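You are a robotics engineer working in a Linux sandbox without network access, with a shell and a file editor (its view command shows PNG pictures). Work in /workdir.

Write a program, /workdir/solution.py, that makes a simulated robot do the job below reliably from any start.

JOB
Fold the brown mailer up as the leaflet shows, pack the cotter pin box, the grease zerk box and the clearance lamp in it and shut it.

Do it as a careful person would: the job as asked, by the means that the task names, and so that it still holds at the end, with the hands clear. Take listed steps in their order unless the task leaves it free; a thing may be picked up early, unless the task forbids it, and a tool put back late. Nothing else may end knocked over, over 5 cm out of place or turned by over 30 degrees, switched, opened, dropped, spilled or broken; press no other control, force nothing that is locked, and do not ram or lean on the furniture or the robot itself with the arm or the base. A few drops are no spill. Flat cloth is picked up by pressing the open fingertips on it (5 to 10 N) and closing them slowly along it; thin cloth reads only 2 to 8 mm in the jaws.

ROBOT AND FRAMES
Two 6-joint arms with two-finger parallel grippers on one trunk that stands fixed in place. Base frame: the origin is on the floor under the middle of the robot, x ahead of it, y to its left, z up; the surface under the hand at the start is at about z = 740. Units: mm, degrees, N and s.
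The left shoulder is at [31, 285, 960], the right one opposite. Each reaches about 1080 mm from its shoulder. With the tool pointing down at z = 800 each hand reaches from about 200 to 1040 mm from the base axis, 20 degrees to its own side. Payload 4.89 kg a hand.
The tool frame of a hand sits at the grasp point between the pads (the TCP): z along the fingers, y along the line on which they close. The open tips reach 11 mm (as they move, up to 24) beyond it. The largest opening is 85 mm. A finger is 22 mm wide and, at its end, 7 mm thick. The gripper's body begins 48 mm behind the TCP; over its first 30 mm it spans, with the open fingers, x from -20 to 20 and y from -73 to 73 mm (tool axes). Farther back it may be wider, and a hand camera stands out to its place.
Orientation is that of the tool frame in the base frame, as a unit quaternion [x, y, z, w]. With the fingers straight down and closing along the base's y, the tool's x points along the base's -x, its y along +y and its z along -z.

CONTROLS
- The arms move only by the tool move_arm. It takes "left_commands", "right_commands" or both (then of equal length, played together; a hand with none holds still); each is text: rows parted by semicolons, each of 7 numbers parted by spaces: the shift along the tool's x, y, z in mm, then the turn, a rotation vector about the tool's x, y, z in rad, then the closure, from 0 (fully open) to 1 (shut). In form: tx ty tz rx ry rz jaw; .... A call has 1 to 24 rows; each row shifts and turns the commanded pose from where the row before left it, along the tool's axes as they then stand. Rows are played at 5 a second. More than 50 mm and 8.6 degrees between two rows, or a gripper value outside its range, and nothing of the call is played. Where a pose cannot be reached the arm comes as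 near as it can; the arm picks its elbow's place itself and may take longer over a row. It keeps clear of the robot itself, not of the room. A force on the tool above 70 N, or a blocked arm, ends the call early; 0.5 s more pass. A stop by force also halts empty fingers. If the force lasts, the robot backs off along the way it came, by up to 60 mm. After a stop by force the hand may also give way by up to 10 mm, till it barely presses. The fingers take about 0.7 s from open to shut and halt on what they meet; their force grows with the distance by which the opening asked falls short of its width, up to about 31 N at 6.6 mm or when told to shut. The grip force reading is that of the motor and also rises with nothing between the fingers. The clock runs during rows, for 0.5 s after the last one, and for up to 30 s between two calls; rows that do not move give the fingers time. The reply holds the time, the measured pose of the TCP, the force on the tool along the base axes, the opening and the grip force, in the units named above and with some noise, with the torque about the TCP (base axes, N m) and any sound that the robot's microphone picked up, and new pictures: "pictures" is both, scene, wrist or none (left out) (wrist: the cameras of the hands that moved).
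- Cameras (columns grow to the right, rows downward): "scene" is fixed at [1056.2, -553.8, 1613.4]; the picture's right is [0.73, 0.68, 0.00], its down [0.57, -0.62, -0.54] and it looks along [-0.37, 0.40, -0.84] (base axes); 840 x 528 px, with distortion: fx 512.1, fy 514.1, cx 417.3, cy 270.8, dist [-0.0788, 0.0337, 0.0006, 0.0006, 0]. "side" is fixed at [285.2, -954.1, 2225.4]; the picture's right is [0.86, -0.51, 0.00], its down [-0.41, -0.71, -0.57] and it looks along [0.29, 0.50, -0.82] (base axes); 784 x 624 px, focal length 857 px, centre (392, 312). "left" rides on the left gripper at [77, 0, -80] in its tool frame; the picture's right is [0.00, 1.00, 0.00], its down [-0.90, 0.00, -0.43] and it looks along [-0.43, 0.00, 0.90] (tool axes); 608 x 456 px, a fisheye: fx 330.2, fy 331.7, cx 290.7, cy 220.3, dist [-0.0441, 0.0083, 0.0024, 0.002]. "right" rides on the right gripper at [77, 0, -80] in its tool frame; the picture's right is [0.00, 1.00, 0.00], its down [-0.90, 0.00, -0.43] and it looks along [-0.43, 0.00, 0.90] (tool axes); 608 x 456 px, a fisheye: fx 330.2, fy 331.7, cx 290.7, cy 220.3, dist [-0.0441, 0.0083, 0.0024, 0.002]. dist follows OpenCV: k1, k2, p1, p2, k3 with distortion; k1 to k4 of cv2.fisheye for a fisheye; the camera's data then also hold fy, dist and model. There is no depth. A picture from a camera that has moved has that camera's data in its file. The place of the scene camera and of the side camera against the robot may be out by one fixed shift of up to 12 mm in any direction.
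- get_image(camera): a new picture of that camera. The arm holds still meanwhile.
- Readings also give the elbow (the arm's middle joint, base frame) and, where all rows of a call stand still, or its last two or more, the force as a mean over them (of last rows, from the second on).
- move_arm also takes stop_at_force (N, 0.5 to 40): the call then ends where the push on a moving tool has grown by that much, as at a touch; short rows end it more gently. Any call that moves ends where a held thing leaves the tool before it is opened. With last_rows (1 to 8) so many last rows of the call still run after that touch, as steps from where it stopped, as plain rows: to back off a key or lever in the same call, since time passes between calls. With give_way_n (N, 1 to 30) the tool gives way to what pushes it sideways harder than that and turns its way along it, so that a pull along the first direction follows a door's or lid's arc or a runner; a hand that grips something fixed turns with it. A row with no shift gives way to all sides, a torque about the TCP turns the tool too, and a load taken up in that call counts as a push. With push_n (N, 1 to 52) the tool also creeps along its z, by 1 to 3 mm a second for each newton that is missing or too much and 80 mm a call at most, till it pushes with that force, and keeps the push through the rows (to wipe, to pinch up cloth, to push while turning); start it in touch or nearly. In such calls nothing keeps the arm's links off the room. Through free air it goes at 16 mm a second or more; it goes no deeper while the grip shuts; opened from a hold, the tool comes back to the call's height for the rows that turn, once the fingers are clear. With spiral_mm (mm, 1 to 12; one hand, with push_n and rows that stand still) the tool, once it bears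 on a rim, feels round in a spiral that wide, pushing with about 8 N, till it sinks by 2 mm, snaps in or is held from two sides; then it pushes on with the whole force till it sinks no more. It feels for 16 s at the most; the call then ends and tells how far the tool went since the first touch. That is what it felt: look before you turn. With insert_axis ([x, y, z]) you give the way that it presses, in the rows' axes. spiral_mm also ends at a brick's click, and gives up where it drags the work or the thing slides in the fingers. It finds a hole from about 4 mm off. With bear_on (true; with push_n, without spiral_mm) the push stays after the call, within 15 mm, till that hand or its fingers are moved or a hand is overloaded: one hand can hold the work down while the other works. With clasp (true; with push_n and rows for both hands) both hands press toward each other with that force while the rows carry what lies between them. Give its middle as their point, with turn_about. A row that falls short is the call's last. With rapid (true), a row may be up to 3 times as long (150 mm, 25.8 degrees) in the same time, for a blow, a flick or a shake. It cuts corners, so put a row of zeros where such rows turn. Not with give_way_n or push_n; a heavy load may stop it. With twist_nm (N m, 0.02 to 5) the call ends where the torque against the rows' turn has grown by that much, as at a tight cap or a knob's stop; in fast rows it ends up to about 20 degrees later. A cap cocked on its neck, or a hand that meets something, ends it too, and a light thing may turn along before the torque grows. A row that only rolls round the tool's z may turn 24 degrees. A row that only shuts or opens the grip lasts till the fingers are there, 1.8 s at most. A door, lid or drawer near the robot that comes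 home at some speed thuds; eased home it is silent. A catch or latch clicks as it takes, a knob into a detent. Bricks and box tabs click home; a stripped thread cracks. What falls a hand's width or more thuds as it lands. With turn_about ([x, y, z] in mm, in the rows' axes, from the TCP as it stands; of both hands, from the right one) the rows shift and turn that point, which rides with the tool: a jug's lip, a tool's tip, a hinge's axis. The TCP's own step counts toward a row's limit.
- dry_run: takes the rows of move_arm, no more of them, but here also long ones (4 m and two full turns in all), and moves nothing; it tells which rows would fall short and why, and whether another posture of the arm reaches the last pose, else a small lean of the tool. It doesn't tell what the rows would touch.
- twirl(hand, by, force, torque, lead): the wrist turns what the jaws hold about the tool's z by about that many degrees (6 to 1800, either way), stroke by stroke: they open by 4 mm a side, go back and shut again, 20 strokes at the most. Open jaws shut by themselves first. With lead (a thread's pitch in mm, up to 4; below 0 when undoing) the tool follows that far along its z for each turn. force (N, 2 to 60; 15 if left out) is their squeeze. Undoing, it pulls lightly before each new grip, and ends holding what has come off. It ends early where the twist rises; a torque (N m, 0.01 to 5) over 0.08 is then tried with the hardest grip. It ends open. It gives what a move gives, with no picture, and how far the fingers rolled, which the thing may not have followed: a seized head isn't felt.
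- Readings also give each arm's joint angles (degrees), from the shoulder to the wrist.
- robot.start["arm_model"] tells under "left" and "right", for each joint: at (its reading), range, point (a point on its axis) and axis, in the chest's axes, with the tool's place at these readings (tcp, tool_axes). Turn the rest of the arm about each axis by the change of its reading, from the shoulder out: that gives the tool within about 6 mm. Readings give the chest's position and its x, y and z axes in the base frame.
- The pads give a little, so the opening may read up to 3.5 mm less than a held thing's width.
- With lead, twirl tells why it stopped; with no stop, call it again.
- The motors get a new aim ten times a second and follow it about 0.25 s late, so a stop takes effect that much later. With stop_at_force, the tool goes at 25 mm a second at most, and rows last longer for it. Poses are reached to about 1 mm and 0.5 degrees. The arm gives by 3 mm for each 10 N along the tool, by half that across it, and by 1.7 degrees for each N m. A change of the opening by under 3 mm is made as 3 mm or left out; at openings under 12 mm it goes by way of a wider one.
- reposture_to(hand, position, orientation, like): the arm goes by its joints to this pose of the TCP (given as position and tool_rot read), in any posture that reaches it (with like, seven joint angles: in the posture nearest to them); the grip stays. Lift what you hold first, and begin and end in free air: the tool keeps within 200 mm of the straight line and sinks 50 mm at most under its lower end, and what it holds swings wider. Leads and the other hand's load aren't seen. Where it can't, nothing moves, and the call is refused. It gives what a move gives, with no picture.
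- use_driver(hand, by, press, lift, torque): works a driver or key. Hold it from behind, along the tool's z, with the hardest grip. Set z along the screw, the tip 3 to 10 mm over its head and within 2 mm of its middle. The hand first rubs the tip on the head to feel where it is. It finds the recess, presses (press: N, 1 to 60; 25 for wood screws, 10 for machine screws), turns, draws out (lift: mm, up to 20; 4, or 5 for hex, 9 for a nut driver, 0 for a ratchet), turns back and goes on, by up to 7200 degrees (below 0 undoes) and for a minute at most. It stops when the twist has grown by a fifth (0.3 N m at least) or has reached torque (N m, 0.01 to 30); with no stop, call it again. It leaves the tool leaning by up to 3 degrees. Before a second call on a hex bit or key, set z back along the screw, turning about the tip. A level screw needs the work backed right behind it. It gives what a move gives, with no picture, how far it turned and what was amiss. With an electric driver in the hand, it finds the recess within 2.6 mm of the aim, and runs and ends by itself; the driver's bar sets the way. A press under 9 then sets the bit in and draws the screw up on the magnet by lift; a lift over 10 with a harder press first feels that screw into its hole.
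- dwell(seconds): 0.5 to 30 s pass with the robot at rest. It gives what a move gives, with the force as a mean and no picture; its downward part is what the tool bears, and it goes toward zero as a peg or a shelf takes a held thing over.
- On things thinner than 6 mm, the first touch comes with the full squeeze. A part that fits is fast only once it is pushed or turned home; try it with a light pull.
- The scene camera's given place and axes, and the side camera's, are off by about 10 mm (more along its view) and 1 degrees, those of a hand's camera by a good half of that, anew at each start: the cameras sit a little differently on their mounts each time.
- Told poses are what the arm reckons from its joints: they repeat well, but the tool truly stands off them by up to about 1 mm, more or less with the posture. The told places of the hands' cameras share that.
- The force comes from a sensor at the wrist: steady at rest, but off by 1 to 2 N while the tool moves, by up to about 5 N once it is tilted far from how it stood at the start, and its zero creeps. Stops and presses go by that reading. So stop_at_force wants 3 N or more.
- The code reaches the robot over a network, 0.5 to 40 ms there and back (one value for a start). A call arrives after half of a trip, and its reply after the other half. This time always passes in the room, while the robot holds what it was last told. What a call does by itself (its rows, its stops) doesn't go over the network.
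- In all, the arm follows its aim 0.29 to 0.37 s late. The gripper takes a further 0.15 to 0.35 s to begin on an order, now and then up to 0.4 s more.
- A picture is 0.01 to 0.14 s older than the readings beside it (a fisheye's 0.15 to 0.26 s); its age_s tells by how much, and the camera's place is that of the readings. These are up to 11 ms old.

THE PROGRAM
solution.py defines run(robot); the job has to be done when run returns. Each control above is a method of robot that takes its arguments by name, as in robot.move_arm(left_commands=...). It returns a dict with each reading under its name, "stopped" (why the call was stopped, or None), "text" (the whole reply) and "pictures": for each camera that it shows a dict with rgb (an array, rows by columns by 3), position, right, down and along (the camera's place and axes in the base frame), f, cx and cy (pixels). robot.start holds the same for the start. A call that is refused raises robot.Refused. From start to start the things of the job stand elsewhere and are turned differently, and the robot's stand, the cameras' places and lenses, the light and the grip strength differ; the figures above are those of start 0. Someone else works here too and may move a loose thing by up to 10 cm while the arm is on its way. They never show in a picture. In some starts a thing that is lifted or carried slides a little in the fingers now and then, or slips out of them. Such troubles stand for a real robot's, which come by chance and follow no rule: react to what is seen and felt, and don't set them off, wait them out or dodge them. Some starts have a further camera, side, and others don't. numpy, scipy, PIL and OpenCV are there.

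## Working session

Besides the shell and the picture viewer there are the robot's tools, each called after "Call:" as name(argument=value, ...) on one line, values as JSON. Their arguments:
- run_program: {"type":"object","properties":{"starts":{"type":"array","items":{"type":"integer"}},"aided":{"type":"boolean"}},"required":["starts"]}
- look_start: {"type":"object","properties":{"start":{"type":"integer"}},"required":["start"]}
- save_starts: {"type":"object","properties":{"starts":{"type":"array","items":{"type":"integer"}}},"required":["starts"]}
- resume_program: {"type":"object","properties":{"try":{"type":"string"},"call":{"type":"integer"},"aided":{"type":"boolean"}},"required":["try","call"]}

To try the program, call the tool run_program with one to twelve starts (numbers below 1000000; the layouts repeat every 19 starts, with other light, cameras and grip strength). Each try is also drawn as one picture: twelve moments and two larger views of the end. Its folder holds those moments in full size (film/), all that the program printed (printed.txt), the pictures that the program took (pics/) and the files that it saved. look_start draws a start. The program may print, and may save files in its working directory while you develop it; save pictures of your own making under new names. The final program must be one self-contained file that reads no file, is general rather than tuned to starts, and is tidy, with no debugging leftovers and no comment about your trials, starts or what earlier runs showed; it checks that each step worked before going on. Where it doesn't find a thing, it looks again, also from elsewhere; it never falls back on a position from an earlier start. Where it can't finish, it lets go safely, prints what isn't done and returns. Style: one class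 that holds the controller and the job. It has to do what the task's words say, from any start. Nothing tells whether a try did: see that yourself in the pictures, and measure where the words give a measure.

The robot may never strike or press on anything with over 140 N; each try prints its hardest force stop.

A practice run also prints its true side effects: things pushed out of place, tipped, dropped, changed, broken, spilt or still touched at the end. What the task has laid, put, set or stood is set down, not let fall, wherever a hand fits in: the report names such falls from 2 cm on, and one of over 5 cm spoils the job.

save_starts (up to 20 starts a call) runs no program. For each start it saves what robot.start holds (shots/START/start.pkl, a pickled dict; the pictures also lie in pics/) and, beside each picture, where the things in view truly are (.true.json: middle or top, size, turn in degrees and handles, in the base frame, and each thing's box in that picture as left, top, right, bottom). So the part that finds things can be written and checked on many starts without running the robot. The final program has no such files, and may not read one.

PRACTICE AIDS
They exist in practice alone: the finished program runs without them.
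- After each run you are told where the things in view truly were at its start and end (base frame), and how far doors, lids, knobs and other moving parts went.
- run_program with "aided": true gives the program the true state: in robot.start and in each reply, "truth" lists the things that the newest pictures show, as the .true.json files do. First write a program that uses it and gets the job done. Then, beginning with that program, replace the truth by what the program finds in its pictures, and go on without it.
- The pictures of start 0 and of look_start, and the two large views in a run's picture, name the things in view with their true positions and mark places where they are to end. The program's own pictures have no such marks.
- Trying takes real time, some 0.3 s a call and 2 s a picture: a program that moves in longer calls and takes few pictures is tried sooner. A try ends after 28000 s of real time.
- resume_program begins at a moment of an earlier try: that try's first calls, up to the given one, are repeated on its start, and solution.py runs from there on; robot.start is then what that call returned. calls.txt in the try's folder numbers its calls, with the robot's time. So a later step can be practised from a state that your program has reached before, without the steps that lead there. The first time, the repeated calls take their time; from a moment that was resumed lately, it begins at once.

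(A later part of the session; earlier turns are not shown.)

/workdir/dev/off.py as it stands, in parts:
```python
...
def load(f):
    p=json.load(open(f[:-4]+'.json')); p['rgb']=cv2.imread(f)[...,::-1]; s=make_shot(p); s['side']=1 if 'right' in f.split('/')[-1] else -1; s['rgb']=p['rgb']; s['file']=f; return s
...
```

```bash
cd /workdir; for n in 018 019 024 027; do echo "=== $n"; cut -c1-210 runs/${n}_start12/printed.txt; done
```

```text
=== 018
 F=-0 B=-0 lfe=-0 rfe=-0 rbe=0 li=0 ro=-0 rt=0 ri=0 LID=-0 rw=0 | [646.0, -113.0, 741.0] yaw -104.0 tilt 0
dragged lfe=0 rfe=0 lbe=0 rbe=0 lo=0 lt=-0 li=0 ro=0 rt=-0 ri=0 rw=0 | [592.0, -30.0, 742.0] yaw -93.0 tilt 0
dragged lfe=0 rfe=0 lbe=0 rbe=0 lo=0 lt=-0 li=0 ro=0 rt=-0 ri=0 rw=0 | [578.0, -40.0, 742.0] yaw -91.0 tilt 0
dragged lfe=0 rfe=0 lbe=0 rbe=0 lo=0 lt=-0 li=0 ro=0 rt=-0 ri=0 lw=0 | [578.0, -40.0, 742.0] yaw -90.0 tilt 0
r right t=24.6 p [ 842.2 -181.8  773. ] err [-0.3 -0.7 -0.2] F [ 1.8 -0.4 -0.1] w 0.0 
seesaw [ -39.9 -120.3   -3.1] F[-1.3 -2.5  4.5]  F=-4 lfe=0 rfe=0 rbe=0 lo=0 lt=-0 li=0 ro=0 LID=0 rw=0 tuck=0 | [576.0, -40.0, 761.0] yaw -90.0 tilt 11
seesaw [ -39.9 -119.9   -6.7] F[-0.6  0.8  4.6]  F=-4 lfe=0 rfe=0 rbe=0 lo=0 lt=-0 li=0 ro=0 LID=0 rw=0 tuck=0 | [571.0, -40.0, 774.0] yaw -90.0 tilt 20
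seesaw [ -39.8 -119.7  -10.6] F[-0.4  0.2  4. ]  F=-4 B=-1 lfe=0 rfe=0 rbe=0 lo=0 lt=-0 li=0 ro=0 rw=0 tuck=0 | [564.0, -40.0, 786.0] yaw -90.0 tilt 30
seesaw [ -39.9 -119.8  -15.3] F[-0.3 -0.8  3.1]  F=-4 B=-1 lfe=0 rfe=0 lbe=0 rbe=0 lo=0 lt=-0 li=0 ro=0 rw=0 | [554.0, -41.0, 796.0] yaw -90.0 tilt 39
under [ 58.5 253.6  17.7] F[ 0.9  2.1 -0.1]  F=-4 B=-1 lfe=0 rfe=0 lbe=0 lo=0 lt=-0 li=0 ro=0 LID=0 rw=0 | [554.0, -41.0, 796.0] yaw -90.0 tilt 39
up [ -39.6 -120.3   49.9] F[ 0.2 -0.1 -0.5]  F=-1 B=-0 lfe=2 rfe=0 rbe=0 lo=-0 lt=-0 LID=0 lw=0 rw=4 tuck=-0 | [571.0, -40.0, 762.0] yaw -90.0 tilt 12
held [-64.4  -9.4   8.1] F[-1.3 -2.8 36.6]  F=1 B=8 lfe=1 lbe=0 rbe=0 lo=0 lt=1 li=1 LID=6 rw=1 tuck=0 | [571.0, -40.0, 741.0] yaw -90.0 tilt 0
B30 [ 58.8 236.6  80.4] F[ 0.9  2.  -2.3]  F=1 B=22 lfe=1 lbe=0 rbe=0 lo=0 lt=1 li=1 LID=11 rw=1 tuck=1 | [571.0, -40.0, 741.0] yaw -90.0 tilt 0
B50 [ 58.5 194.1 141. ] F[ 1.1  3.1 -1.2]  F=1 B=42 lfe=1 lbe=0 lo=0 lt=1 li=1 LID=10 lw=0 rw=1 tuck=1 | [571.0, -40.0, 741.0] yaw -90.0 tilt 0
B70 [ 58.3 134.7 180.9] F[0.9 3.5 0. ]  F=1 B=62 lfe=1 lbe=0 lo=0 lt=1 li=1 LID=10 lw=0 rw=1 tuck=1 | [571.0, -40.0, 741.0] yaw -90.0 tilt 0
B85 [ 58.7  85.6 195. ] F[0.6 3.3 0.2]  F=1 B=77 lfe=1 lbe=0 lo=0 lt=1 li=1 LID=9 lw=0 rw=1 tuck=1 | [571.0, -40.0, 741.0] yaw -90.0 tilt 0
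B100 [ 58.5  34.4 196. ] F[0.2 3.3 0. ]  F=1 B=92 lfe=1 lbe=0 lo=0 lt=1 li=1 LID=9 lw=0 rw=1 tuck=1 | [571.0, -40.0, 741.0] yaw -90.0 tilt 0
rest [ 58.  218.7 112.4] F[0.7 1.7 0.2]  F=1 B=39 lfe=1 lbe=0 lo=0 lt=1 li=1 LID=1 lw=0 rw=1 tuck=1 | [571.0, -40.0, 741.0] yaw -90.0 tilt 0
=== 019
 F=1 B=39 lfe=1 lbe=0 lo=0 lt=1 li=1 LID=1 lw=0 rw=1 tuck=1 | [571.0, -40.0, 741.0] yaw -90.0 tilt 0
under [  29.4 -128.6  -31.4] F[-0.7 -0.2 -1.3]  F=1 B=38 lfe=1 rfe=0 lbe=0 lo=0 lt=1 li=1 ro=0 LID=1 lw=0 | [571.0, -40.0, 741.0] yaw -90.0 tilt 0
100 [ 33.6 -58.   58.6] F[-2.4 -3.  -1. ]  F=99 B=38 lfe=1 rfe=0 lbe=0 lo=0 lt=1 li=1 ro=0 rt=-0 lw=0 | [571.0, -40.0, 741.0] yaw -90.0 tilt 0
45 [  30.4 -112.8   35.2] F[-0.9  0.7 -0.8]  F=49 B=38 lfe=1 rfe=0 lbe=0 lo=0 lt=1 li=1 ro=0 LID=1 lw=0 | [571.0, -40.0, 741.0] yaw -90.0 tilt 0
   off left 14.36036211242595
held [-190.4   -0.3    3.2] F[ 1.5 -8.3 39.7]  F=49 B=38 lfe=1 rfe=0 lbe=0 lo=-0 lt=-0 li=0 ro=0 rt=-0 lw=0 | [571.0, -40.0, 742.0] yaw -90.0 tilt 0
under [ 57.5 227.3  98.1] F[ 1.   2.2 -0.2]  B=38 lfe=1 lbe=0 rbe=0 lo=-0 lt=-0 li=0 LID=1 lw=0 rw=1 tuck=1 | [571.0, -40.0, 742.0] yaw -90.0 tilt 0
130 [ 57.6 -60.9 159.5] F[1.1 2.8 0.2]  F=49 lfe=1 rfe=0 lbe=0 lo=0 lt=-1 li=1 LID=6 lw=0 rw=1 tuck=1 | [571.0, -40.0, 742.0] yaw -90.0 tilt 0
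140 [ 58.1 -86.2 137.1] F[0.  2.8 0.7]  F=49 lfe=1 rfe=0 lbe=-0 lo=0 lt=-1 li=1 LID=8 lw=0 rw=1 tuck=1 | [571.0, -40.0, 742.0] yaw -90.0 tilt 0
148 [  57.5 -103.5  115.4] F[0.7 2.7 1.3]  F=49 lfe=1 rfe=0 lbe=-4 lo=0 lt=-1 li=1 LID=16 lw=0 rw=1 tuck=1 | [571.0, -40.0, 742.0] yaw -90.0 tilt 0
rest [ 57.6 149.2 173.7] F[0.7 1.3 0.4]  B=80 lfe=1 lbe=-1 rbe=-1 lo=0 lt=-1 li=1 LID=5 lw=0 rw=1 tuck=1 | [571.0, -40.0, 741.0] yaw -90.0 tilt 0
under [  30.  -109.4   39.5] F[-0.7  0.1 -1.3]  F=49 B=80 lfe=1 rfe=0 lbe=-1 lo=0 lt=-1 li=1 ro=0 rt=-0 lw=0 | [571.0, -40.0, 741.0] yaw -90.0 tilt 0
135 [ 33.9 -26.3  44.1] F[ 0.5 -2.1  1.4]  F=134 B=80 lfe=0 rfe=0 lbe=-1 rbe=-1 lo=0 lt=-1 li=1 ro=0 LID=5 | [572.0, -40.0, 741.0] yaw -90.0 tilt 0
   off right 5.79775101605073
150 [ 33.9 -17.   38. ] F[ 1.6 -6.7 12.4]  F=142 B=79 lfe=-10 rfe=-10 lbe=-1 rbe=-1 lo=0 lt=-0 li=1 ro=0 LID=5 | [574.0, -40.0, 741.0] yaw -89.0 tilt 0
rest [ 31.2 -94.6  51.4] F[-1.   0.9 -1.1]  F=86 B=79 lfe=-8 rfe=-8 lbe=-1 lo=0 lt=-0 li=1 ro=0 rt=-0 lw=0 | [574.0, -40.0, 741.0] yaw -89.0 tilt 0
=== 024
 B=38 lfe=1 lbe=0 rbe=0 lo=-0 lt=-0 li=0 LID=1 lw=0 rw=1 tuck=1 | [571.0, -40.0, 742.0] yaw -90.0 tilt 0
128 [50.7 25.1 53. ] F[1.  2.  2.2]  B=126 lfe=1 lbe=0 rbe=0 lo=0 lt=-1 li=1 ro=0 LID=1 lw=0 rw=1 | [571.0, -40.0, 741.0] yaw -90.0 tilt 0
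145 [50.6 14.5 44.1] F[0.1 7.4 5.7]  B=139 lfe=1 lbe=-5 rbe=-5 lo=0 lt=-1 li=1 ro=0 LID=1 lw=0 rw=1 | [570.0, -40.0, 741.0] yaw -90.0 tilt 0
   off right 6.688986486211092
152 [50.3 11.8 41.1] F[-0.8  9.1 10.5]  B=143 lfe=1 lbe=-13 rbe=-13 lo=0 lt=-1 li=1 ro=0 LID=1 lw=0 rw=1 | [570.0, -40.0, 741.0] yaw -90.0 tilt 0
rest [50.  82.7 56.2] F[1.5 0.9 0.3]  B=85 lfe=1 lbe=-9 rbe=-9 lo=0 lt=-1 li=1 ro=0 LID=1 lw=0 rw=1 | [570.0, -40.0, 741.0] yaw -90.0 tilt 0
   off right 5.833660979722183
150 [ 34.7 -15.1  38.7] F[ 0.1 -7.8 14.8]  F=143 B=85 lfe=-11 rfe=-11 lbe=-9 rbe=-9 lo=0 lt=-0 li=1 ro=0 LID=1 | [574.0, -40.0, 741.0] yaw -89.0 tilt 0
rest [ 31.5 -92.7  51.8] F[-0.8  1.  -1.2]  F=87 B=85 lfe=-9 rfe=-9 lbe=-9 lo=0 lt=-0 li=1 ro=0 LID=1 lw=0 | [574.0, -40.0, 741.0] yaw -89.0 tilt 0
   off left 15.758807061449733
 F=87 lfe=-9 rfe=-9 lbe=-9 lo=0 lt=-0 li=0 ro=0 rt=-0 lw=0 rw=1 | [574.0, -40.0, 741.0] yaw -89.0 tilt 0
grip [-44.5 -57.8  37.1] F[0.  0.1 2.2]  F=90 B=83 lfe=-9 rfe=-9 lbe=-9 lo=0 lt=-0 li=0 LID=1 lw=0 rw=1 | [573.0, -40.0, 742.0] yaw -89.0 tilt 0
back ear [60.8 44.6 36.7] F[ 0.4 -0.2 -1.2]  F=90 B=66 lfe=-9 rfe=-9 rbe=154 lo=0 lt=-0 ro=0 rt=-0 LID=1 rw=1 | [574.0, -39.0, 742.0] yaw -89.0 tilt 0
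rest [118.3  21.9  19.5] F[-0.5  1.2 -1.2]  F=90 B=64 lfe=-9 rfe=-9 rbe=90 lo=0 lt=-0 ro=0 rt=-0 ri=0 rw=1 | [573.0, -40.0, 742.0] yaw -89.0 tilt 0
front ear [ 64.7 -27.9  45. ] F[ 0.7  1.9 -0.4]  F=90 B=65 lfe=-9 rfe=155 lbe=-9 rbe=90 lo=0 lt=-0 ro=0 rt=-0 rw=1 | [573.0, -40.0, 742.0] yaw -89.0 tilt 0
rest [119.1 -24.1  44.9] F[-0.7  1.3 -0.9]  F=90 B=66 lfe=-9 rfe=89 rbe=90 lo=0 lt=-0 ro=0 rt=-0 ri=0 rw=1 | [573.0, -40.0, 742.0] yaw -89.0 tilt 0
nudged [ 70.  107.7  98.3] F[1.5 1.1 0.3]  F=90 B=85 lfe=-9 lbe=-9 rbe=90 lo=0 lt=-0 LID=1 lw=0 rw=2 tuck=1 | [573.0, -40.0, 742.0] yaw -89.0 tilt 0
tilted [285.5 -25.4  14. ] F[0.4 1.6 0.1]  F=90 B=84 lfe=-9 rfe=89 lbe=-8 lo=7 lt=0 rt=-0 ri=0 LID=1 lw=0 | [573.0, -39.0, 755.0] yaw -89.0 tilt 7
on finger [240.2 -25.5  14. ] F[ 1.7  1.4 -0.4]  F=90 B=84 lfe=-9 rfe=89 lbe=-8 lo=0 lt=0 ro=9 rt=5 ri=5 LID=1 | [574.0, -39.0, 742.0] yaw -89.0 tilt 0
97 [ 87.9 -25.  125.2] F[1.6 1.4 0.1]  F=90 B=83 lfe=-9 rfe=90 lbe=-8 rbe=90 lo=0 ro=90 rt=8 ri=7 rw=2 | [574.0, -39.0, 742.0] yaw -89.0 tilt 0
35 [100.9  -4.4 109.9] F[1.1 1.  0.9]  F=90 B=83 lfe=-9 rfe=90 rbe=90 lo=0 ro=90 rt=21 ri=13 LID=1 rw=2 | [574.0, -39.0, 742.0] yaw -89.0 tilt 0
90 [73.9 -4.1 66.6] F[1.2 0.4 1.7]  F=90 B=83 lfe=-9 rfe=90 rbe=90 lo=0 ro=90 rt=76 ri=12 LID=1 rw=2 | [574.0, -39.0, 742.0] yaw -89.0 tilt 0
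110 [76.4 -4.5 51.8] F[0.2 1.3 1.8]  F=90 B=83 lfe=-9 rfe=90 rbe=90 lo=0 ro=90 rt=85 ri=23 LID=1 rw=2 | [574.0, -39.0, 742.0] yaw -89.0 tilt 0
125 [81.6 -4.  41.8] F[0.1 0.5 2.2]  F=90 B=84 lfe=-9 rfe=90 rbe=90 lo=0 ro=90 rt=89 ri=34 LID=1 rw=2 | [574.0, -40.0, 742.0] yaw -89.0 tilt 0
w48 48.5 [75.2 -4.6 32.6] F[ 0.1 -0.3  1. ]  F=90 B=84 lfe=-9 rfe=90 rbe=90 lo=0 ro=90 rt=91 ri=45 LID=1 rw=2 | [574.0, -40.0, 742.0] yaw -89.0 tilt 0
w40 39.5 [79.6 -4.4 32.1] F[0.4 0.8 1.3]  F=90 B=84 lfe=-9 rfe=90 rbe=90 lo=0 ro=90 rt=92 ri=52 LID=1 rw=2 | [574.0, -39.0, 742.0] yaw -89.0 tilt 0
w32 31.9 [83.9 -4.6 31.2] F[-1.3  0.1  0.6]  F=90 B=85 lfe=-9 rfe=90 rbe=90 lo=0 ro=90 rt=93 ri=59 LID=1 rw=2 | [574.0, -40.0, 742.0] yaw -89.0 tilt 0
w24 22.8 [87.9 -4.8 31.1] F[-0.3  1.5  2.1]  F=90 B=85 lfe=-9 rfe=90 rbe=90 lo=0 ro=90 rt=94 ri=69 LID=1 rw=2 | [574.0, -39.0, 742.0] yaw -89.0 tilt 0
w16 20.3 [90.7 -4.6 31.2] F[-3.1  0.3  7.2]  F=90 B=85 lfe=-9 rfe=90 rbe=89 lo=0 ro=89 rt=88 ri=79 LID=1 rw=2 | [574.0, -40.0, 742.0] yaw -89.0 tilt 0
w10 18.1 [92.2 -5.2 31.6] F[-6.5  0.   8.5]  F=90 B=85 lfe=-9 rfe=90 lbe=-8 rbe=89 lo=0 ro=89 rt=81 ri=88 rw=2 | [574.0, -41.0, 742.0] yaw -89.0 tilt 0
shut 17.7 [92.6 -5.2 31.7] F[-5.7 -0.9 10.4]  F=90 B=85 lfe=-9 rfe=90 lbe=-8 rbe=89 lo=0 ro=89 rt=80 ri=90 rw=2 | [574.0, -41.0, 742.0] yaw -89.0 tilt 0
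open [92.  -5.3 31.8] F[-1.5  0.1 -0.8]  F=90 B=85 lfe=-9 rfe=89 lbe=-8 rbe=89 lo=0 ro=89 rt=73 ri=86 rw=2 | [574.0, -40.0, 742.0] yaw -89.0 tilt 0
 F=90 B=84 lfe=-9 rfe=89 rbe=88 lo=0 ro=51 rt=55 ri=53 LID=1 rw=1 | [573.0, -40.0, 742.0] yaw -89.0 tilt 0
=== 027
 F=90 B=88 lfe=-9 rfe=90 rbe=90 lo=0 ro=90 rt=93 ri=86 LID=1 rw=1 | [573.0, -40.0, 742.0] yaw -89.0 tilt 0
grip [ 38.  -56.4  36.7] F[0.3 0.1 3.2]  F=90 B=88 lfe=-9 rfe=90 rbe=90 li=0 ro=90 rt=93 ri=86 LID=1 rw=1 | [573.0, -40.0, 742.0] yaw -89.0 tilt 0
back ear [-61.3  43.8  36.9] F[-0.9 -2.4  0.1]  F=90 B=89 rfe=90 lbe=172 rbe=90 lo=0 ro=90 rt=93 ri=86 LID=1 lw=0 | [575.0, -41.0, 741.0] yaw -90.0 tilt 0
rest [-118.1   21.5   20.4] F[ 0.7  0.8 -1.2]  F=90 lfe=-9 rfe=90 lbe=101 rbe=90 lo=0 lt=0 li=0 ro=90 rt=93 ri=86 | [573.0, -40.0, 742.0] yaw -89.0 tilt 0
front ear [-65.2 -28.8  46.1] F[-0.6  1.3 -0.7]  F=90 B=89 lfe=155 rfe=90 lbe=101 rbe=90 lo=0 ro=90 rt=93 ri=86 lw=0 | [573.0, -40.0, 742.0] yaw -89.0 tilt 0
rest [-118.8  -24.6   45.6] F[ 0.8  1.3 -0.8]  F=90 lfe=89 rfe=90 lbe=101 rbe=90 lo=0 lt=0 ro=90 rt=93 ri=86 lw=0 | [573.0, -40.0, 742.0] yaw -89.0 tilt 0
tilted [-284.9  -25.7   15.1] F[ 0.6  1.5 -0.8]  F=90 B=89 lfe=89 rfe=90 rbe=90 lt=0 li=0 ro=90 rt=93 ri=86 LID=1 | [573.0, -41.0, 755.0] yaw -89.0 tilt 8
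on finger [-239.9  -25.5   15.3] F[-0.6  0.5 -1.2]  F=90 B=89 rfe=90 rbe=90 lo=10 lt=5 li=5 ro=90 rt=93 ri=86 LID=1 | [573.0, -40.0, 742.0] yaw -89.0 tilt 0
97 [-88.3 -25.9 126.7] F[-0.6  1.7 -0.4]  F=90 lfe=90 rfe=90 rbe=90 lo=90 lt=8 li=7 ro=90 rt=93 ri=86 lw=0 | [573.0, -40.0, 742.0] yaw -89.0 tilt 0
35 [-100.7   -5.4  111.1] F[-1.1  0.2  1.1]  F=90 lfe=90 rfe=90 rbe=90 lo=90 lt=20 li=13 ro=90 rt=93 ri=86 lw=0 | [573.0, -40.0, 742.0] yaw -89.0 tilt 0
125 [-81.9  -4.9  43.4] F[0.5 1.8 2. ]  F=90 lfe=90 rfe=90 lbe=99 lo=90 lt=89 li=33 ro=90 rt=93 ri=86 lw=0 | [573.0, -40.0, 742.0] yaw -89.0 tilt 0
   >> ['heard: click, click', 'stopped in row 1 (left hand): the held thing left the tool; the commanded pose is now the measured one']
shut 9.1 [-94.9  -5.   14.1] F[-1.  -0.2 -0.3]  F=90 lfe=90 rfe=90 lbe=90 rbe=90 lo=90 lt=81 li=99 ro=90 rt=93 ri=86 | [573.0, -40.0, 742.0] yaw -89.0 tilt 0
open [-94.9  -5.   14.1] F[ 0.2 -0.  -0.5]  F=90 lfe=90 rfe=90 lbe=90 rbe=90 lo=90 lt=81 li=98 ro=90 rt=93 ri=86 | [573.0, -40.0, 742.0] yaw -89.0 tilt 0
pressed [-89.4  -4.7  75.6] F[ 0.3 -0.8  3.5] stopped in row 13 (left hand): the force on the tool changed F=90 lfe=90 rfe=90 lbe=90 lo=90 lt=95 li=86 ro=90 rt=93 ri=86 lw=0 | [573.0, -40.0, 742.0] yaw -89.0 ti
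 F=90 rfe=90 rbe=90 lo=90 lt=94 li=85 ro=90 rt=93 ri=86 LID=1 lw=0 | [573.0, -40.0, 742.0] yaw -89.0 tilt 0
 lfe=90 rfe=90 lbe=90 lo=90 lt=94 li=85 ro=90 rt=93 ri=86 LID=1 lw=0 rw=1 tuck=1 | [572.0, -40.0, 741.0] yaw -89.0 tilt 0
```

```bash
cd /workdir; for n in 030 031 032; do echo "=== $n"; cut -c1-190 runs/${n}_start12/printed.txt | sed 's/lfe=[-0-9]* //;s/rfe=[-0-9]* //;s/lbe=[-0-9]* //;s/rbe=[-0-9]* //;s/l[oti]=[-0-9]* //g;s/r[oti]=[-0-9]* //g'; done | cut -c1-150; python3 - <<'E'
import pickle,numpy as np
S=pickle.load(open('/workdir/shots/12/start.pkl','rb'))
print([k for k in S]); print(S['arm_model']['left']); print(S['arm_model']['right']); print({k:(v if k!='rgb' else v.shape) for k,v in S['pictures']['left'].items()})
E
nproc
```

```text
=== 030
 LID=1 lw=0 rw=1 | [572.0, -40.0, 741.0] yaw -89.0 tilt 0
grip [ 14.3 -56.2  36.9] F[1.1 0.4 2.5]  F=90 B=89 LID=1 | [572.0, -40.0, 742.0] yaw -89.0 tilt 0
start left t=358.1 p [669.9 103.8 886.1] err [ 1.1 -0.5 -0.5] F [ 2.   0.2 -3. ] w 0.0 
wing 40 [-127.5   24.2  132.4] F[-1.4  3.7 -3.7]  F=91 B=91 lw=32 | [572.0, -40.0, 743.0] yaw -89.0 tilt 1
wing 90 [-91.9  10.  136. ] F[-0.4  2.1 -3.1]  F=91 B=91 lw=90 | [572.0, -41.0, 742.0] yaw -89.0 tilt 1
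wing 130 [-60.8  25.9 141.4] F[-0.7  0.6 -1.5]  F=90 B=90 LID=-2 lw=133 | [572.0, -41.0, 742.0] yaw -90.0 tilt 0
wing 150 [-48.6  40.  140.5] F[ 0.1  0.4 -1.6]  F=90 LID=-4 lw=152 tuck=1 | [573.0, -41.0, 742.0] yaw -90.0 tilt 0
wing 168 [-42.   53.4 137.8] F[ 1.8 -0.2 -1.4]  F=90 LID=-5 lw=168 tuck=1 | [573.0, -41.0, 742.0] yaw -89.0 tilt 0
rest [-108.4   10.4  132.7] F[ 1.3  1.4 -2.8]  F=90 B=89 lw=97 | [572.0, -40.0, 742.0] yaw -89.0 tilt 0
grip [-13.8 -55.7  36.6] F[-0.7 -0.5  1.9]  F=90 B=89 lw=97 | [573.0, -40.0, 742.0] yaw -89.0 tilt 0
   off right 65.24846611422271
   off right 231.92715984650292
start right t=394.2 p [ 528.  -320.1  925.7] err [-102.8 -205.3  -32.4] F [ 0.8  0.7 -1.6] w 38.0 
   off right 231.9134214314488
pinch 0.0 [268.9 -38.7 167.3] F[-0.6  1.2 -1.1]  F=90 B=89 lw=97 | [573.0, -40.0, 742.0] yaw -89.0 tilt 0
   off right 218.71906804656382
flap 45 w 0.0 [267.6 -37.5 167.2] F[-0.2  1.2 -1.1]  F=90 B=89 lw=97 | [573.0, -40.0, 742.0] yaw -89.0 tilt 0
   off right 212.0508816049693
flap 90 w 0.0 [265.8 -37.3 167.4] F[-0.1  0.9 -1.5]  F=90 B=89 lw=97 | [573.0, -40.0, 742.0] yaw -89.0 tilt 0
   off right 212.5805983154224
flap 118 w 0.0 [264.5 -36.5 168.4] F[-0.2  1.3 -1.9]  F=90 B=89 lw=97 | [573.0, -40.0, 742.0] yaw -89.0 tilt 0
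   off right 231.4864960109233
   off right 231.47295697110613
   off right 211.3269767391247
rest [ 326.2 -101.4  199.3] F[-1.   2.3 -2.6]  F=90 B=89 lw=97 | [573.0, -40.0, 742.0] yaw -89.0 tilt 0
   off right 332.8445634432438
start right t=410.1 p [ 442.2 -397.   986.4] err [-232.6 -216.2   99.8] F [ 2.1  1.7 -3.1] w 0.0 
   off right 283.08798840662655
wing 40 [353.6 -64.2 274.3] F[-0.8  1.3 -2.4]  F=90 B=89 lw=97 | [573.0, -40.0, 742.0] yaw -89.0 tilt 0
   off right 284.93683259721075
wing 90 [353.4 -33.7 250.3] F[ 0.   1.5 -1.1]  F=90 B=89 lw=97 | [573.0, -40.0, 742.0] yaw -89.0 tilt 0
   off right 296.95120522599336
wing 130 [347.8 -31.7 215.8] F[ 0.5  1.5 -0.5]  F=90 B=89 lw=97 | [573.0, -40.0, 742.0] yaw -89.0 tilt 0
   off right 301.75974572392266
wing 150 [341.1 -37.9 199. ] F[ 0.8  1.6 -0.3]  F=90 B=89 lw=97 | [573.0, -40.0, 742.0] yaw -89.0 tilt 0
   off right 305.9560814223208
wing 168 [335.3 -45.8 187.7] F[ 1.4  1.9 -0.2]  F=90 B=89 lw=97 | [573.0, -40.0, 742.0] yaw -89.0 tilt 0
   off right 280.63609705547293
rest [353.1 -43.1 264.8] F[-0.2  2.  -2.2]  F=90 B=89 LID=-1 lw=97 | [573.0, -40.0, 742.0] yaw -89.0 tilt 0
   off right 295.7068386406514
 F=90 B=89 LID=-1 lw=97 tuck=1 | [573.0, -40.0, 741.0] yaw -89.0 tilt 0
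=== 031
 F=90 B=89 lw=97 | [573.0, -40.0, 742.0] yaw -89.0 tilt 0
start right t=393.6 p [629.7 -94.6 965.4] err [-0.8  0.2 -0.3] F [ 1.9 -1.2 -0.4] w 38.0 
pinch 2.9 [ 41.8  55.7 205.6] F[0.5 2.1 0. ]  F=90 B=90 LID=1 rw=1 tuck=-0 | [573.0, -40.0, 742.0] yaw -89.0 tilt 0
flap 45 w 3.2 [ 42.1  60.7 201.3] F[-1.4 -0.2  0.5]  F=90 B=87 LID=-3 rw=1 tuck=41 | [574.0, -40.0, 741.0] yaw -89.0 tilt 0
flap 90 w 2.9 [ 41.9  61.8 187.6] F[-1.6  0.2  0.8]  F=90 B=86 LID=-7 rw=1 tuck=86 | [573.0, -40.0, 742.0] yaw -89.0 tilt 0
flap 105 w 2.9 [ 41.8  60.6 181.8] F[-2.9  0.1  0.3]  F=90 B=86 LID=-7 rw=1 tuck=101 | [573.0, -40.0, 742.0] yaw -89.0 tilt 0
rest [ 98.4   6.4 256.9] F[-0.5  2.  -2.3]  F=90 B=89 lw=97 | [573.0, -40.0, 742.0] yaw -89.0 tilt 0
start right t=420.2 p [ 674.2 -181.3  886.3] err [-0.6 -0.5 -0.3] F [ 2.6 -1.9 -0.2] w 0.0 
wing 40 [127.7  23.7 132.8] F[ 2.2  4.7 -0.6]  F=91 B=91 lw=97 rw=35 | [572.0, -41.0, 742.0] yaw -89.0 tilt 1
wing 90 [ 92.1   9.  136.3] F[ 2.6  3.5 -1.5]  F=91 B=91 rw=90 | [573.0, -40.0, 742.0] yaw -89.0 tilt 1
wing 130 [ 60.6  24.7 140.7] F[ 1.4  2.2 -1.9]  F=90 LID=-2 rw=133 tuck=51 | [573.0, -40.0, 742.0] yaw -88.0 tilt 0
wing 150 [ 48.4  39.6 140.3] F[ 1.1  1.2 -1.5]  F=90 LID=-4 rw=153 tuck=51 | [573.0, -40.0, 742.0] yaw -89.0 tilt 0
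wing 164 [ 43.2  50.  138.6] F[ 0.5  1.2 -1.7]  F=90 B=88 LID=-5 rw=165 tuck=51 | [573.0, -40.0, 742.0] yaw -89.0 tilt 0
rest [108.4  10.6 132.6] F[ 0.4  2.6 -1.1]  F=90 B=89 lw=97 rw=96 | [573.0, -40.0, 742.0] yaw -89.0 tilt 0
 LID=-1 lw=97 rw=96 tuck=51 | [573.0, -40.0, 741.0] yaw -89.0 tilt 0
start [ -0.4  47.4 194.5] F[1.2 0.3 1.1]  B=90 LID=0 lw=97 rw=96 tuck=53 | [573.0, -40.0, 741.0] yaw -89.0 tilt 0
[ 3. 68. 45.] [  0.   33.4 180.8] F[1.3 1.1 1.9]  F=90 B=90 LID=3 lw=97 rw=96 tuck=68 | [573.0, -40.0, 741.0] yaw -89.0 tilt 0
[ 8. 80. 46.] [  0.2  19.9 166.8] F[2.  0.9 1.7]  F=90 B=91 LID=7 lw=97 rw=96 tuck=79 | [573.0, -40.0, 741.0] yaw -89.0 tilt 0
[15. 87. 48.] [  0.2   7.2 153.2] F[2.  1.8 2.1]  F=90 B=91 LID=14 lw=97 rw=96 tuck=87 | [573.0, -40.0, 742.0] yaw -89.0 tilt 0
[30. 90. 50.] [ -0.5 -11.7 136.2] F[0.7 1.2 2.4]  F=90 B=91 LID=28 lw=97 rw=96 tuck=91 | [572.0, -40.0, 741.0] yaw -89.0 tilt 0
[ 44. 104.  50.] [ -0.2 -15.3 109.8] F[ 0.3 -0.5  2.6]  F=90 B=91 LID=43 lw=97 rw=96 tuck=102 | [575.0, -40.0, 741.0] yaw -89.0 tilt 0
[ 50. 112.  50.] [  0.2 -11.7  99. ] F[ 0.8 -1.   3.5]  F=90 B=91 LID=52 lw=97 rw=96 tuck=102 | [582.0, -40.0, 741.0] yaw -89.0 tilt 0
[ 54. 114.  50.] [  0.3 -11.7  93.4] F[ 0.9 -1.3  4.3]  F=90 B=91 LID=57 lw=97 rw=96 tuck=100 | [584.0, -40.0, 741.0] yaw -89.0 tilt 0
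[ 60. 110.  44.] [  0.1 -14.4  88.8] F[1.4 0.6 3. ]  F=90 B=91 LID=62 lw=97 rw=96 tuck=95 | [585.0, -40.0, 741.0] yaw -89.0 tilt 0
[66.  0. 50.] [  0.1 -27.8  94.8] F[0.4 0.9 1.1]  F=90 B=91 LID=64 lw=97 rw=96 tuck=75 | [576.0, -40.0, 741.0] yaw -89.0 tilt 0
[72. 15. 38.] [  0.1 -42.4 101.2] F[0.9 1.6 1.9]  F=90 B=91 LID=66 lw=97 rw=96 tuck=59 | [563.0, -40.0, 741.0] yaw -89.0 tilt 0
[80. 15. 28.] [ -0.3 -54.9  93.1] F[2.2 1.6 2.4]  F=90 B=91 LID=75 lw=97 rw=96 tuck=59 | [554.0, -40.0, 741.0] yaw -89.0 tilt 0
[86. 15. 25.] [  0.  -59.   84.7] F[2.  1.6 2.8]  F=90 B=91 LID=83 lw=97 rw=96 tuck=59 | [551.0, -40.0, 741.0] yaw -89.0 tilt 0
[90. 15. 25.] [ -0.1 -57.8  81. ] F[2.  2.7 6.6]  F=90 B=91 LID=86 lw=97 rw=96 tuck=53 | [551.0, -40.0, 741.0] yaw -89.0 tilt 0
[92. 15. 25.] [  0.  -57.8  77.4] F[1.1 3.3 6. ]  F=90 B=91 LID=86 lw=97 rw=96 tuck=51 | [546.0, -41.0, 741.0] yaw -89.0 tilt 0
end [  0.1 -60.  165.2] F[ 1.4  0.2 -0.7]  F=91 B=91 LID=51 lw=97 rw=96 tuck=51 | [543.0, -41.0, 741.0] yaw -89.0 tilt 0
=== 032
 lw=97 rw=96 tuck=51 | [573.0, -40.0, 741.0] yaw -89.0 tilt 0
stop [-34.2  68.1  45. ] F[-0.1  1.6 -3.2]  F=90 B=89 LID=-1 lw=97 rw=96 tuck=51 | [573.0, -40.0, 741.0] yaw -89.0 tilt 0
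[ 42. 106.  51.] [-11.8 -12.8 111.7] F[1.  0.1 4.1]  F=90 B=91 LID=41 lw=97 rw=96 tuck=104 | [575.0, -40.0, 741.0] yaw -89.0 tilt 0
[ 48. 114.  51.] [-11.9  -9.8  99.7] F[ 1.8 -1.7  5.1]  F=90 B=91 LID=47 lw=97 rw=96 tuck=110 | [577.0, -40.0, 741.0] yaw -89.0 tilt 0
[ 54. 115.  51.] [-11.9 -11.2  92.2] F[-0.2 -1.3  3.2]  F=90 B=91 LID=53 lw=97 rw=96 tuck=111 | [577.0, -40.0, 741.0] yaw -89.0 tilt 0
[ 60. 110.  44.] [-11.8 -13.6  88.9] F[-0.3  2.3  3.5]  F=90 B=91 LID=56 lw=97 rw=96 tuck=109 | [577.0, -40.0, 741.0] yaw -89.0 tilt 0
   >> ['stopped in row 3 (right hand): the held thing left the tool; the commanded pose is now the measured one']
[ 68. 103.  28.] [-12.2 -17.8  87.9] F[ 1.   0.2 -0.4] stopped in row 3 (right hand): the held thing left the tool; F=89 B=91 LID=63 lw=97 rw=96 tuck=
[76. 97. 10.] [-12.1 -20.6  85.4] F[1.2 0.3 3.8]  F=89 B=91 LID=72 lw=97 rw=96 tuck=103 | [576.0, -40.0, 741.0] yaw -89.0 tilt 0
[80. 15. 54.] [-11.4 -29.4  89. ] F[0.8 1.1 0.6]  F=89 B=91 LID=78 lw=97 rw=96 tuck=100 | [570.0, -40.0, 741.0] yaw -89.0 tilt 0
[86. 15. 50.] [-11.8 -33.3  83.5] F[1.1 2.  3.1]  F=89 B=91 LID=84 lw=97 rw=96 tuck=96 | [568.0, -40.0, 741.0] yaw -89.0 tilt 0
[90. 15. 50.] [-11.6 -33.8  79.7] F[1.3 0.8 4.1]  F=89 B=91 LID=88 lw=97 rw=96 tuck=91 | [567.0, -40.0, 741.0] yaw -89.0 tilt 0
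[92. 15. 50.] [-11.8 -33.9  77.3] F[1.6 0.7 4.1]  F=89 B=91 LID=91 lw=97 rw=96 tuck=88 | [567.0, -40.0, 741.0] yaw -89.0 tilt 0
end [-11.4 -34.4 166.2] F[ 1.7  0.8 -0.8]  F=89 B=91 LID=91 lw=97 rw=96 tuck=88 | [567.0, -40.0, 741.0] yaw -89.0 tilt 0
 F=89 B=91 LID=91 lw=97 rw=96 tuck=88 | [567.0, -40.0, 741.0] yaw -89.0 tilt 0
['stopped', 'text', 'clock', 'left_position', 'left_tool_rot', 'left_ft_force', 'left_torque', 'left_grip_width', 'left_finger_force', 'left_joint angles', 'left_elbow', 'right_position', 'right_tool_rot', 'right_ft_force', 'right_torque', 'right_grip_width', 'right_finger_force', 'right_joint angles', 'right_elbow', 'chest position', 'chest axes', 'pictures', 'arm_model']
{'at': [3.03, 4.73, 0.0, 95.33, 100.09, 89.97, 3.03], 'range': [[-170.0, 170.0], [-95.0, 112.0], [0.0, 0.0], [2.0, 164.0], [-66.0, 273.0], [-170.0, 170.0], [-175.0, 175.0]], 'point': [[60.0, 420.0, 0.0], [52.7, 282.2, 0.0], [52.7, 282.2, 0.0], [94.6, 411.2, 423.6], [480.1, 390.8, 355.1], [473.4, 264.0, 355.1], [573.3, 258.6, 255.2]], 'axis': [[0.0, 0.0, -1.0], [0.0528, 0.9986, 0.0], [0.0, 0.0, 0.0], [0.0528, 0.9986, 0.0], [-0.0528, -0.9986, 0.0], [0.9986, -0.0528, 0.0005], [-0.0005, 0.0006, 1.0]], 'slides': [False, False, False, False, False, False, False], 'tcp': [573.3, 258.5, 113.1], 'tool_axes': [[-1.0, 0.0, -0.0005], [0.0, 1.0, -0.0006], [0.0005, -0.0006, -1.0]]}
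{'at': [-0.42, 3.58, 0.0, 110.98, 114.54, 90.03, -0.38], 'range': [[-170.0, 170.0], [-95.0, 112.0], [0.0, 0.0], [2.0, 164.0], [-66.0, 273.0], [-170.0, 170.0], [-175.0, 175.0]], 'point': [[60.0, -420.0, 0.0], [61.0, -282.0, 0.0], [61.0, -282.0, 0.0], [86.6, -413.2, 424.2], [443.1, -415.8, 261.2], [444.0, -288.8, 261.2], [544.0, -289.6, 161.2]], 'axis': [[0.0, 0.0, 1.0], [0.0073, 1.0, 0.0], [0.0, 0.0, 0.0], [0.0073, 1.0, 0.0], [-0.0073, -1.0, 0.0], [-1.0, 0.0073, 0.0003], [-0.0004, -0.0005, -1.0]], 'slides': [False, False, False, False, False, False, False], 'tcp': [543.9, -289.6, 19.1], 'tool_axes': [[-1.0, 0.0006, 0.0004], [0.0006, 1.0, -0.0005], [-0.0004, -0.0005, -1.0]]}
{'position': array([ 495.9,  259. , 1152.7]), 'right': array([-1.0e-04,  1.0e+00, -1.8e-03]), 'down': array([9.020e-01, 9.000e-04, 4.318e-01]), 'along': array([ 0.4318, -0.0015, -0.902 ]), 'f': 330.2, 'cx': 290.7, 'cy': 220.3, 'fy': 331.7, 'dist': array([-0.0441,  0.0083,  0.0024,  0.002 ]), 'model': 'fisheye', 'age_s': 0.234, 'rgb': (456, 608, 3)}
2
```

View /workdir/start0/pics/000_scene.png

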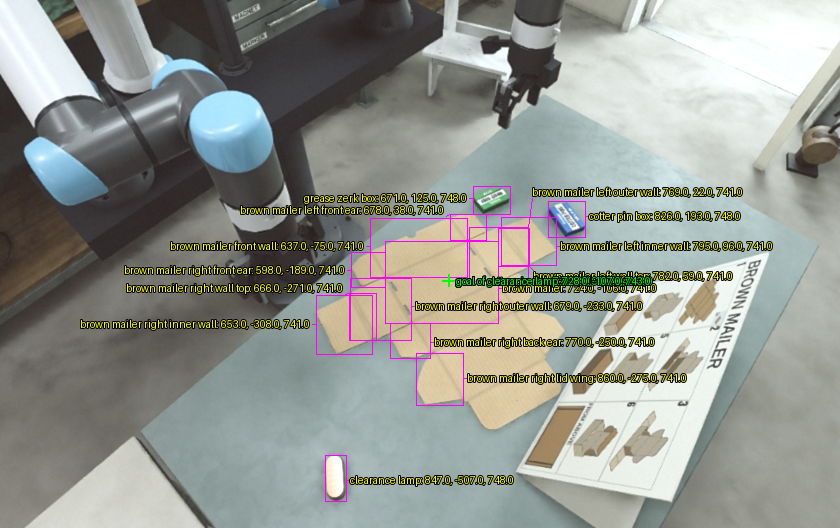

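```bash
cd /workdir; python3 - <<'E'
import json,glob
for s in range(19):
    T={}
    for f in glob.glob(f'shots/{s}/**/*.true.json',recursive=True):
        d=json.load(open(f)); d=d if isinstance(d,list) else d.get('things',d)
        for t in d: T[t['name']]=t
    print(s,[(n[:6],[int(x) for x in t['centre']],int(t['yaw'])) for n,t in T.items() if n in('cotter pin box','grease zerk box','clearance lamp')],[ (n,t.get('centre'),t.get('size')) for n,t in T.items() if 'mailer' not in n and n not in('cotter pin box','grease zerk box','clearance lamp')])
E
cat dev/mont.py; ls runs/029_start12/pics | grep png | tr '\n' ' '; ls runs/033_start8/pics | grep png| tr '\n' ' '
```

```text
0 [('cotter', [826, 193, 748], 156), ('grease', [671, 125, 748], -108), ('cleara', [847, -507, 748], 140)] []
1 [('cotter', [735, 398, 748], -164), ('grease', [878, 323, 748], 158), ('cleara', [712, -295, 748], 44)] []
2 [('cotter', [853, 310, 748], -54), ('grease', [792, 478, 748], -173), ('cleara', [677, -259, 748], -44)] []
3 [('cotter', [625, 197, 748], 165), ('grease', [852, 198, 748], -45), ('cleara', [655, -458, 748], -112)] []
4 [('cotter', [892, 146, 748], -66), ('grease', [618, 348, 748], -170), ('cleara', [780, -389, 748], 103)] []
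5 [('cotter', [682, 420, 748], -31), ('grease', [953, 337, 748], -37), ('cleara', [779, -241, 748], -29)] []
6 [('cotter', [846, 347, 748], 67), ('grease', [563, 270, 748], 14), ('cleara', [763, -427, 748], 5)] []
7 [('cotter', [661, 526, 748], -11), ('grease', [834, 540, 748], -95), ('cleara', [643, -226, 748], -89)] []
8 [('cotter', [668, 356, 748], 68), ('grease', [792, 332, 748], 30), ('cleara', [744, -331, 748], 33)] []
9 [('cotter', [894, 235, 748], -47), ('grease', [662, 358, 748], 2), ('cleara', [660, -393, 748], 71)] []
10 [('cotter', [632, 419, 748], 43), ('grease', [666, 318, 748], -17), ('cleara', [771, -334, 748], -173)] []
11 [('cotter', [663, 263, 748], -18), ('grease', [752, 173, 748], -8), ('cleara', [635, -448, 748], -149)] []
12 [('cotter', [819, 194, 748], 29), ('grease', [777, 350, 748], -176), ('cleara', [792, -350, 748], -95)] []
13 [('cotter', [673, 342, 748], -175), ('grease', [921, 350, 748], -132), ('cleara', [639, -263, 748], 98)] []
14 [('cotter', [599, 398, 748], 168), ('grease', [648, 206, 748], -92), ('cleara', [669, -431, 748], 23)] []
15 [('cotter', [794, 530, 748], -58), ('grease', [713, 303, 748], 77), ('cleara', [668, -198, 748], -12)] []
16 [('cotter', [787, 277, 748], 83), ('grease', [645, 369, 748], -153), ('cleara', [621, -373, 748], 118)] []
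17 [('cotter', [867, 188, 748], 50), ('grease', [645, 184, 748], -155), ('cleara', [769, -443, 748], 24)] []
18 [('cotter', [757, 344, 748], -49), ('grease', [652, 309, 748], -47), ('cleara', [762, -362, 748], -118)] []
import sys,cv2,numpy as np
def mont(files,out='/workdir/v/a.png',cols=2,h=456):
    ims=[]
    for f in files:
        crop=None
        if '@' in f: f,c=f.split('@'); crop=[int(x) for x in c.split(',')]
        im=cv2.imread(f)
        if crop: im=im[crop[1]:crop[3],crop[0]:crop[2]]
        im=cv2.resize(im,(int(im.shape[1]*h/im.shape[0]),h),interpolation=cv2.INTER_CUBIC); cv2.putText(im,f.split('/')[-1],(5,14),0,.5,(0,0,255),1); ims.append(im)
    rows=[np.hstack(ims[i:i+cols]) for i in range(0,len(ims),cols)]; W=max(r.shape[1] for r in rows)
    cv2.imwrite(out,np.vstack([np.pad(r,((0,0),(0,W-r.shape[1]),(0,0))) for r in rows]))
if __name__=='__main__': mont(sys.argv[3:],cols=int(sys.argv[1]),h=int(sys.argv[2]))
311_right.png 312_scene.png 313_side.png 318_left.png 328_left.png 332_scene.png 333_side.png 334_left.png 338_left.png 000_left.png 000_right.png 000_scene.png 000_side.png 002_left.png 003_right.png 006_left.png 007_right.png 008_scene.png 012_left.png 014_left.png 017_left.png 021_right.png 023_right.png 026_right.png 029_left.png 030_right.png 031_scene.png 037_left.png 038_right.png 039_scene.png 040_left.png 041_right.png 042_scene.png 048_left.png 049_right.png 050_scene.png 051_left.png 052_right.png 053_scene.png 059_left.png 060_right.png 061_scene.png 062_left.png 063_right.png 064_scene.png 
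```

```bash
cd /workdir; python3 dev/mont.py 3 340 runs/029_start12/pics/311_right.png runs/029_start12/pics/318_left.png runs/029_start12/pics/334_left.png runs/033_start8/pics/002_left.png runs/033_start8/pics/003_right.png runs/033_start4/pics/003_right.png; cat runs/029_start12/printed.txt | cut -c1-170 | head -40
```

```text
 lfe=90 lbe=90 lo=90 lt=94 li=85 ro=90 rt=93 ri=86 LID=1 lw=0 rw=1 | [572.0, -40.0, 741.0] yaw -89.0 tilt 0
 F=90 lbe=90 lo=90 lt=94 li=85 ro=90 rt=93 LID=1 lw=0 rw=1 tuck=1 | [572.0, -40.0, 741.0] yaw -89.0 tilt 0
gripped left t=354.8 p [815.6 191.2 765.4] err [ 0.5 -0.7 -0.4] F [ 0.2  0.1 -0.1] w 41.2 
0.1
lifted left t=356.9 p [815.6 191.  780.3] err [ 0.5 -0.9 -0.5] F [ 0.1 -0.5 -0.9] w 41.2 
over left t=361.8 p [572.2 -25.4 777.7] err [ 0.9 -0.4  0.9] F [-0.4 -0.4  0.2] w 41.2 
down left t=364.6 p [572.7 -25.5 766.1] err [ 1.4 -0.5  0.3] F [0.  0.1 0.1] w 41.2 
[-14.5   5.4   5.3]
 B=91 lfe=90 lbe=90 lo=90 lt=94 li=85 rt=93 LID=2 lw=1 rw=1 tuck=1 | [541.0, -195.0, 741.0] yaw -59.0 tilt 0
cotter pin box [-207.9  178.7    8. ] 29.0 0
 F=90 rfe=90 lbe=90 rbe=90 lt=94 ro=90 rt=93 ri=86 LID=1 lw=1 rw=1 tuck=1 | [521.0, -253.0, 741.0] yaw -72.0 tilt 0
cotter pin box [-207.9  178.7    8. ] 29.0 0
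 F=90 B=91 lfe=90 lt=94 li=85 ro=90 rt=93 LID=1 lw=1 rw=1 tuck=1 | [521.0, -253.0, 741.0] yaw -72.0 tilt 0
gripped left t=384.1 p [773.9 351.  767.1] err [ 1.3 -0.   0.6] F [0.3 0.2 2.8] w 47.1 
34.4
lifted left t=386.2 p [773.6 350.7 781.4] err [ 1.  -0.3 -0.1] F [ 0.4 -0.2 -1.2] w 47.1 
   >> ['stops so far: 1, the hardest at 74 N', 'stopped in row 6 (right hand): the force on the tool passed its limit at 74 N (the readings are from after the stop) (hand
force stop
```

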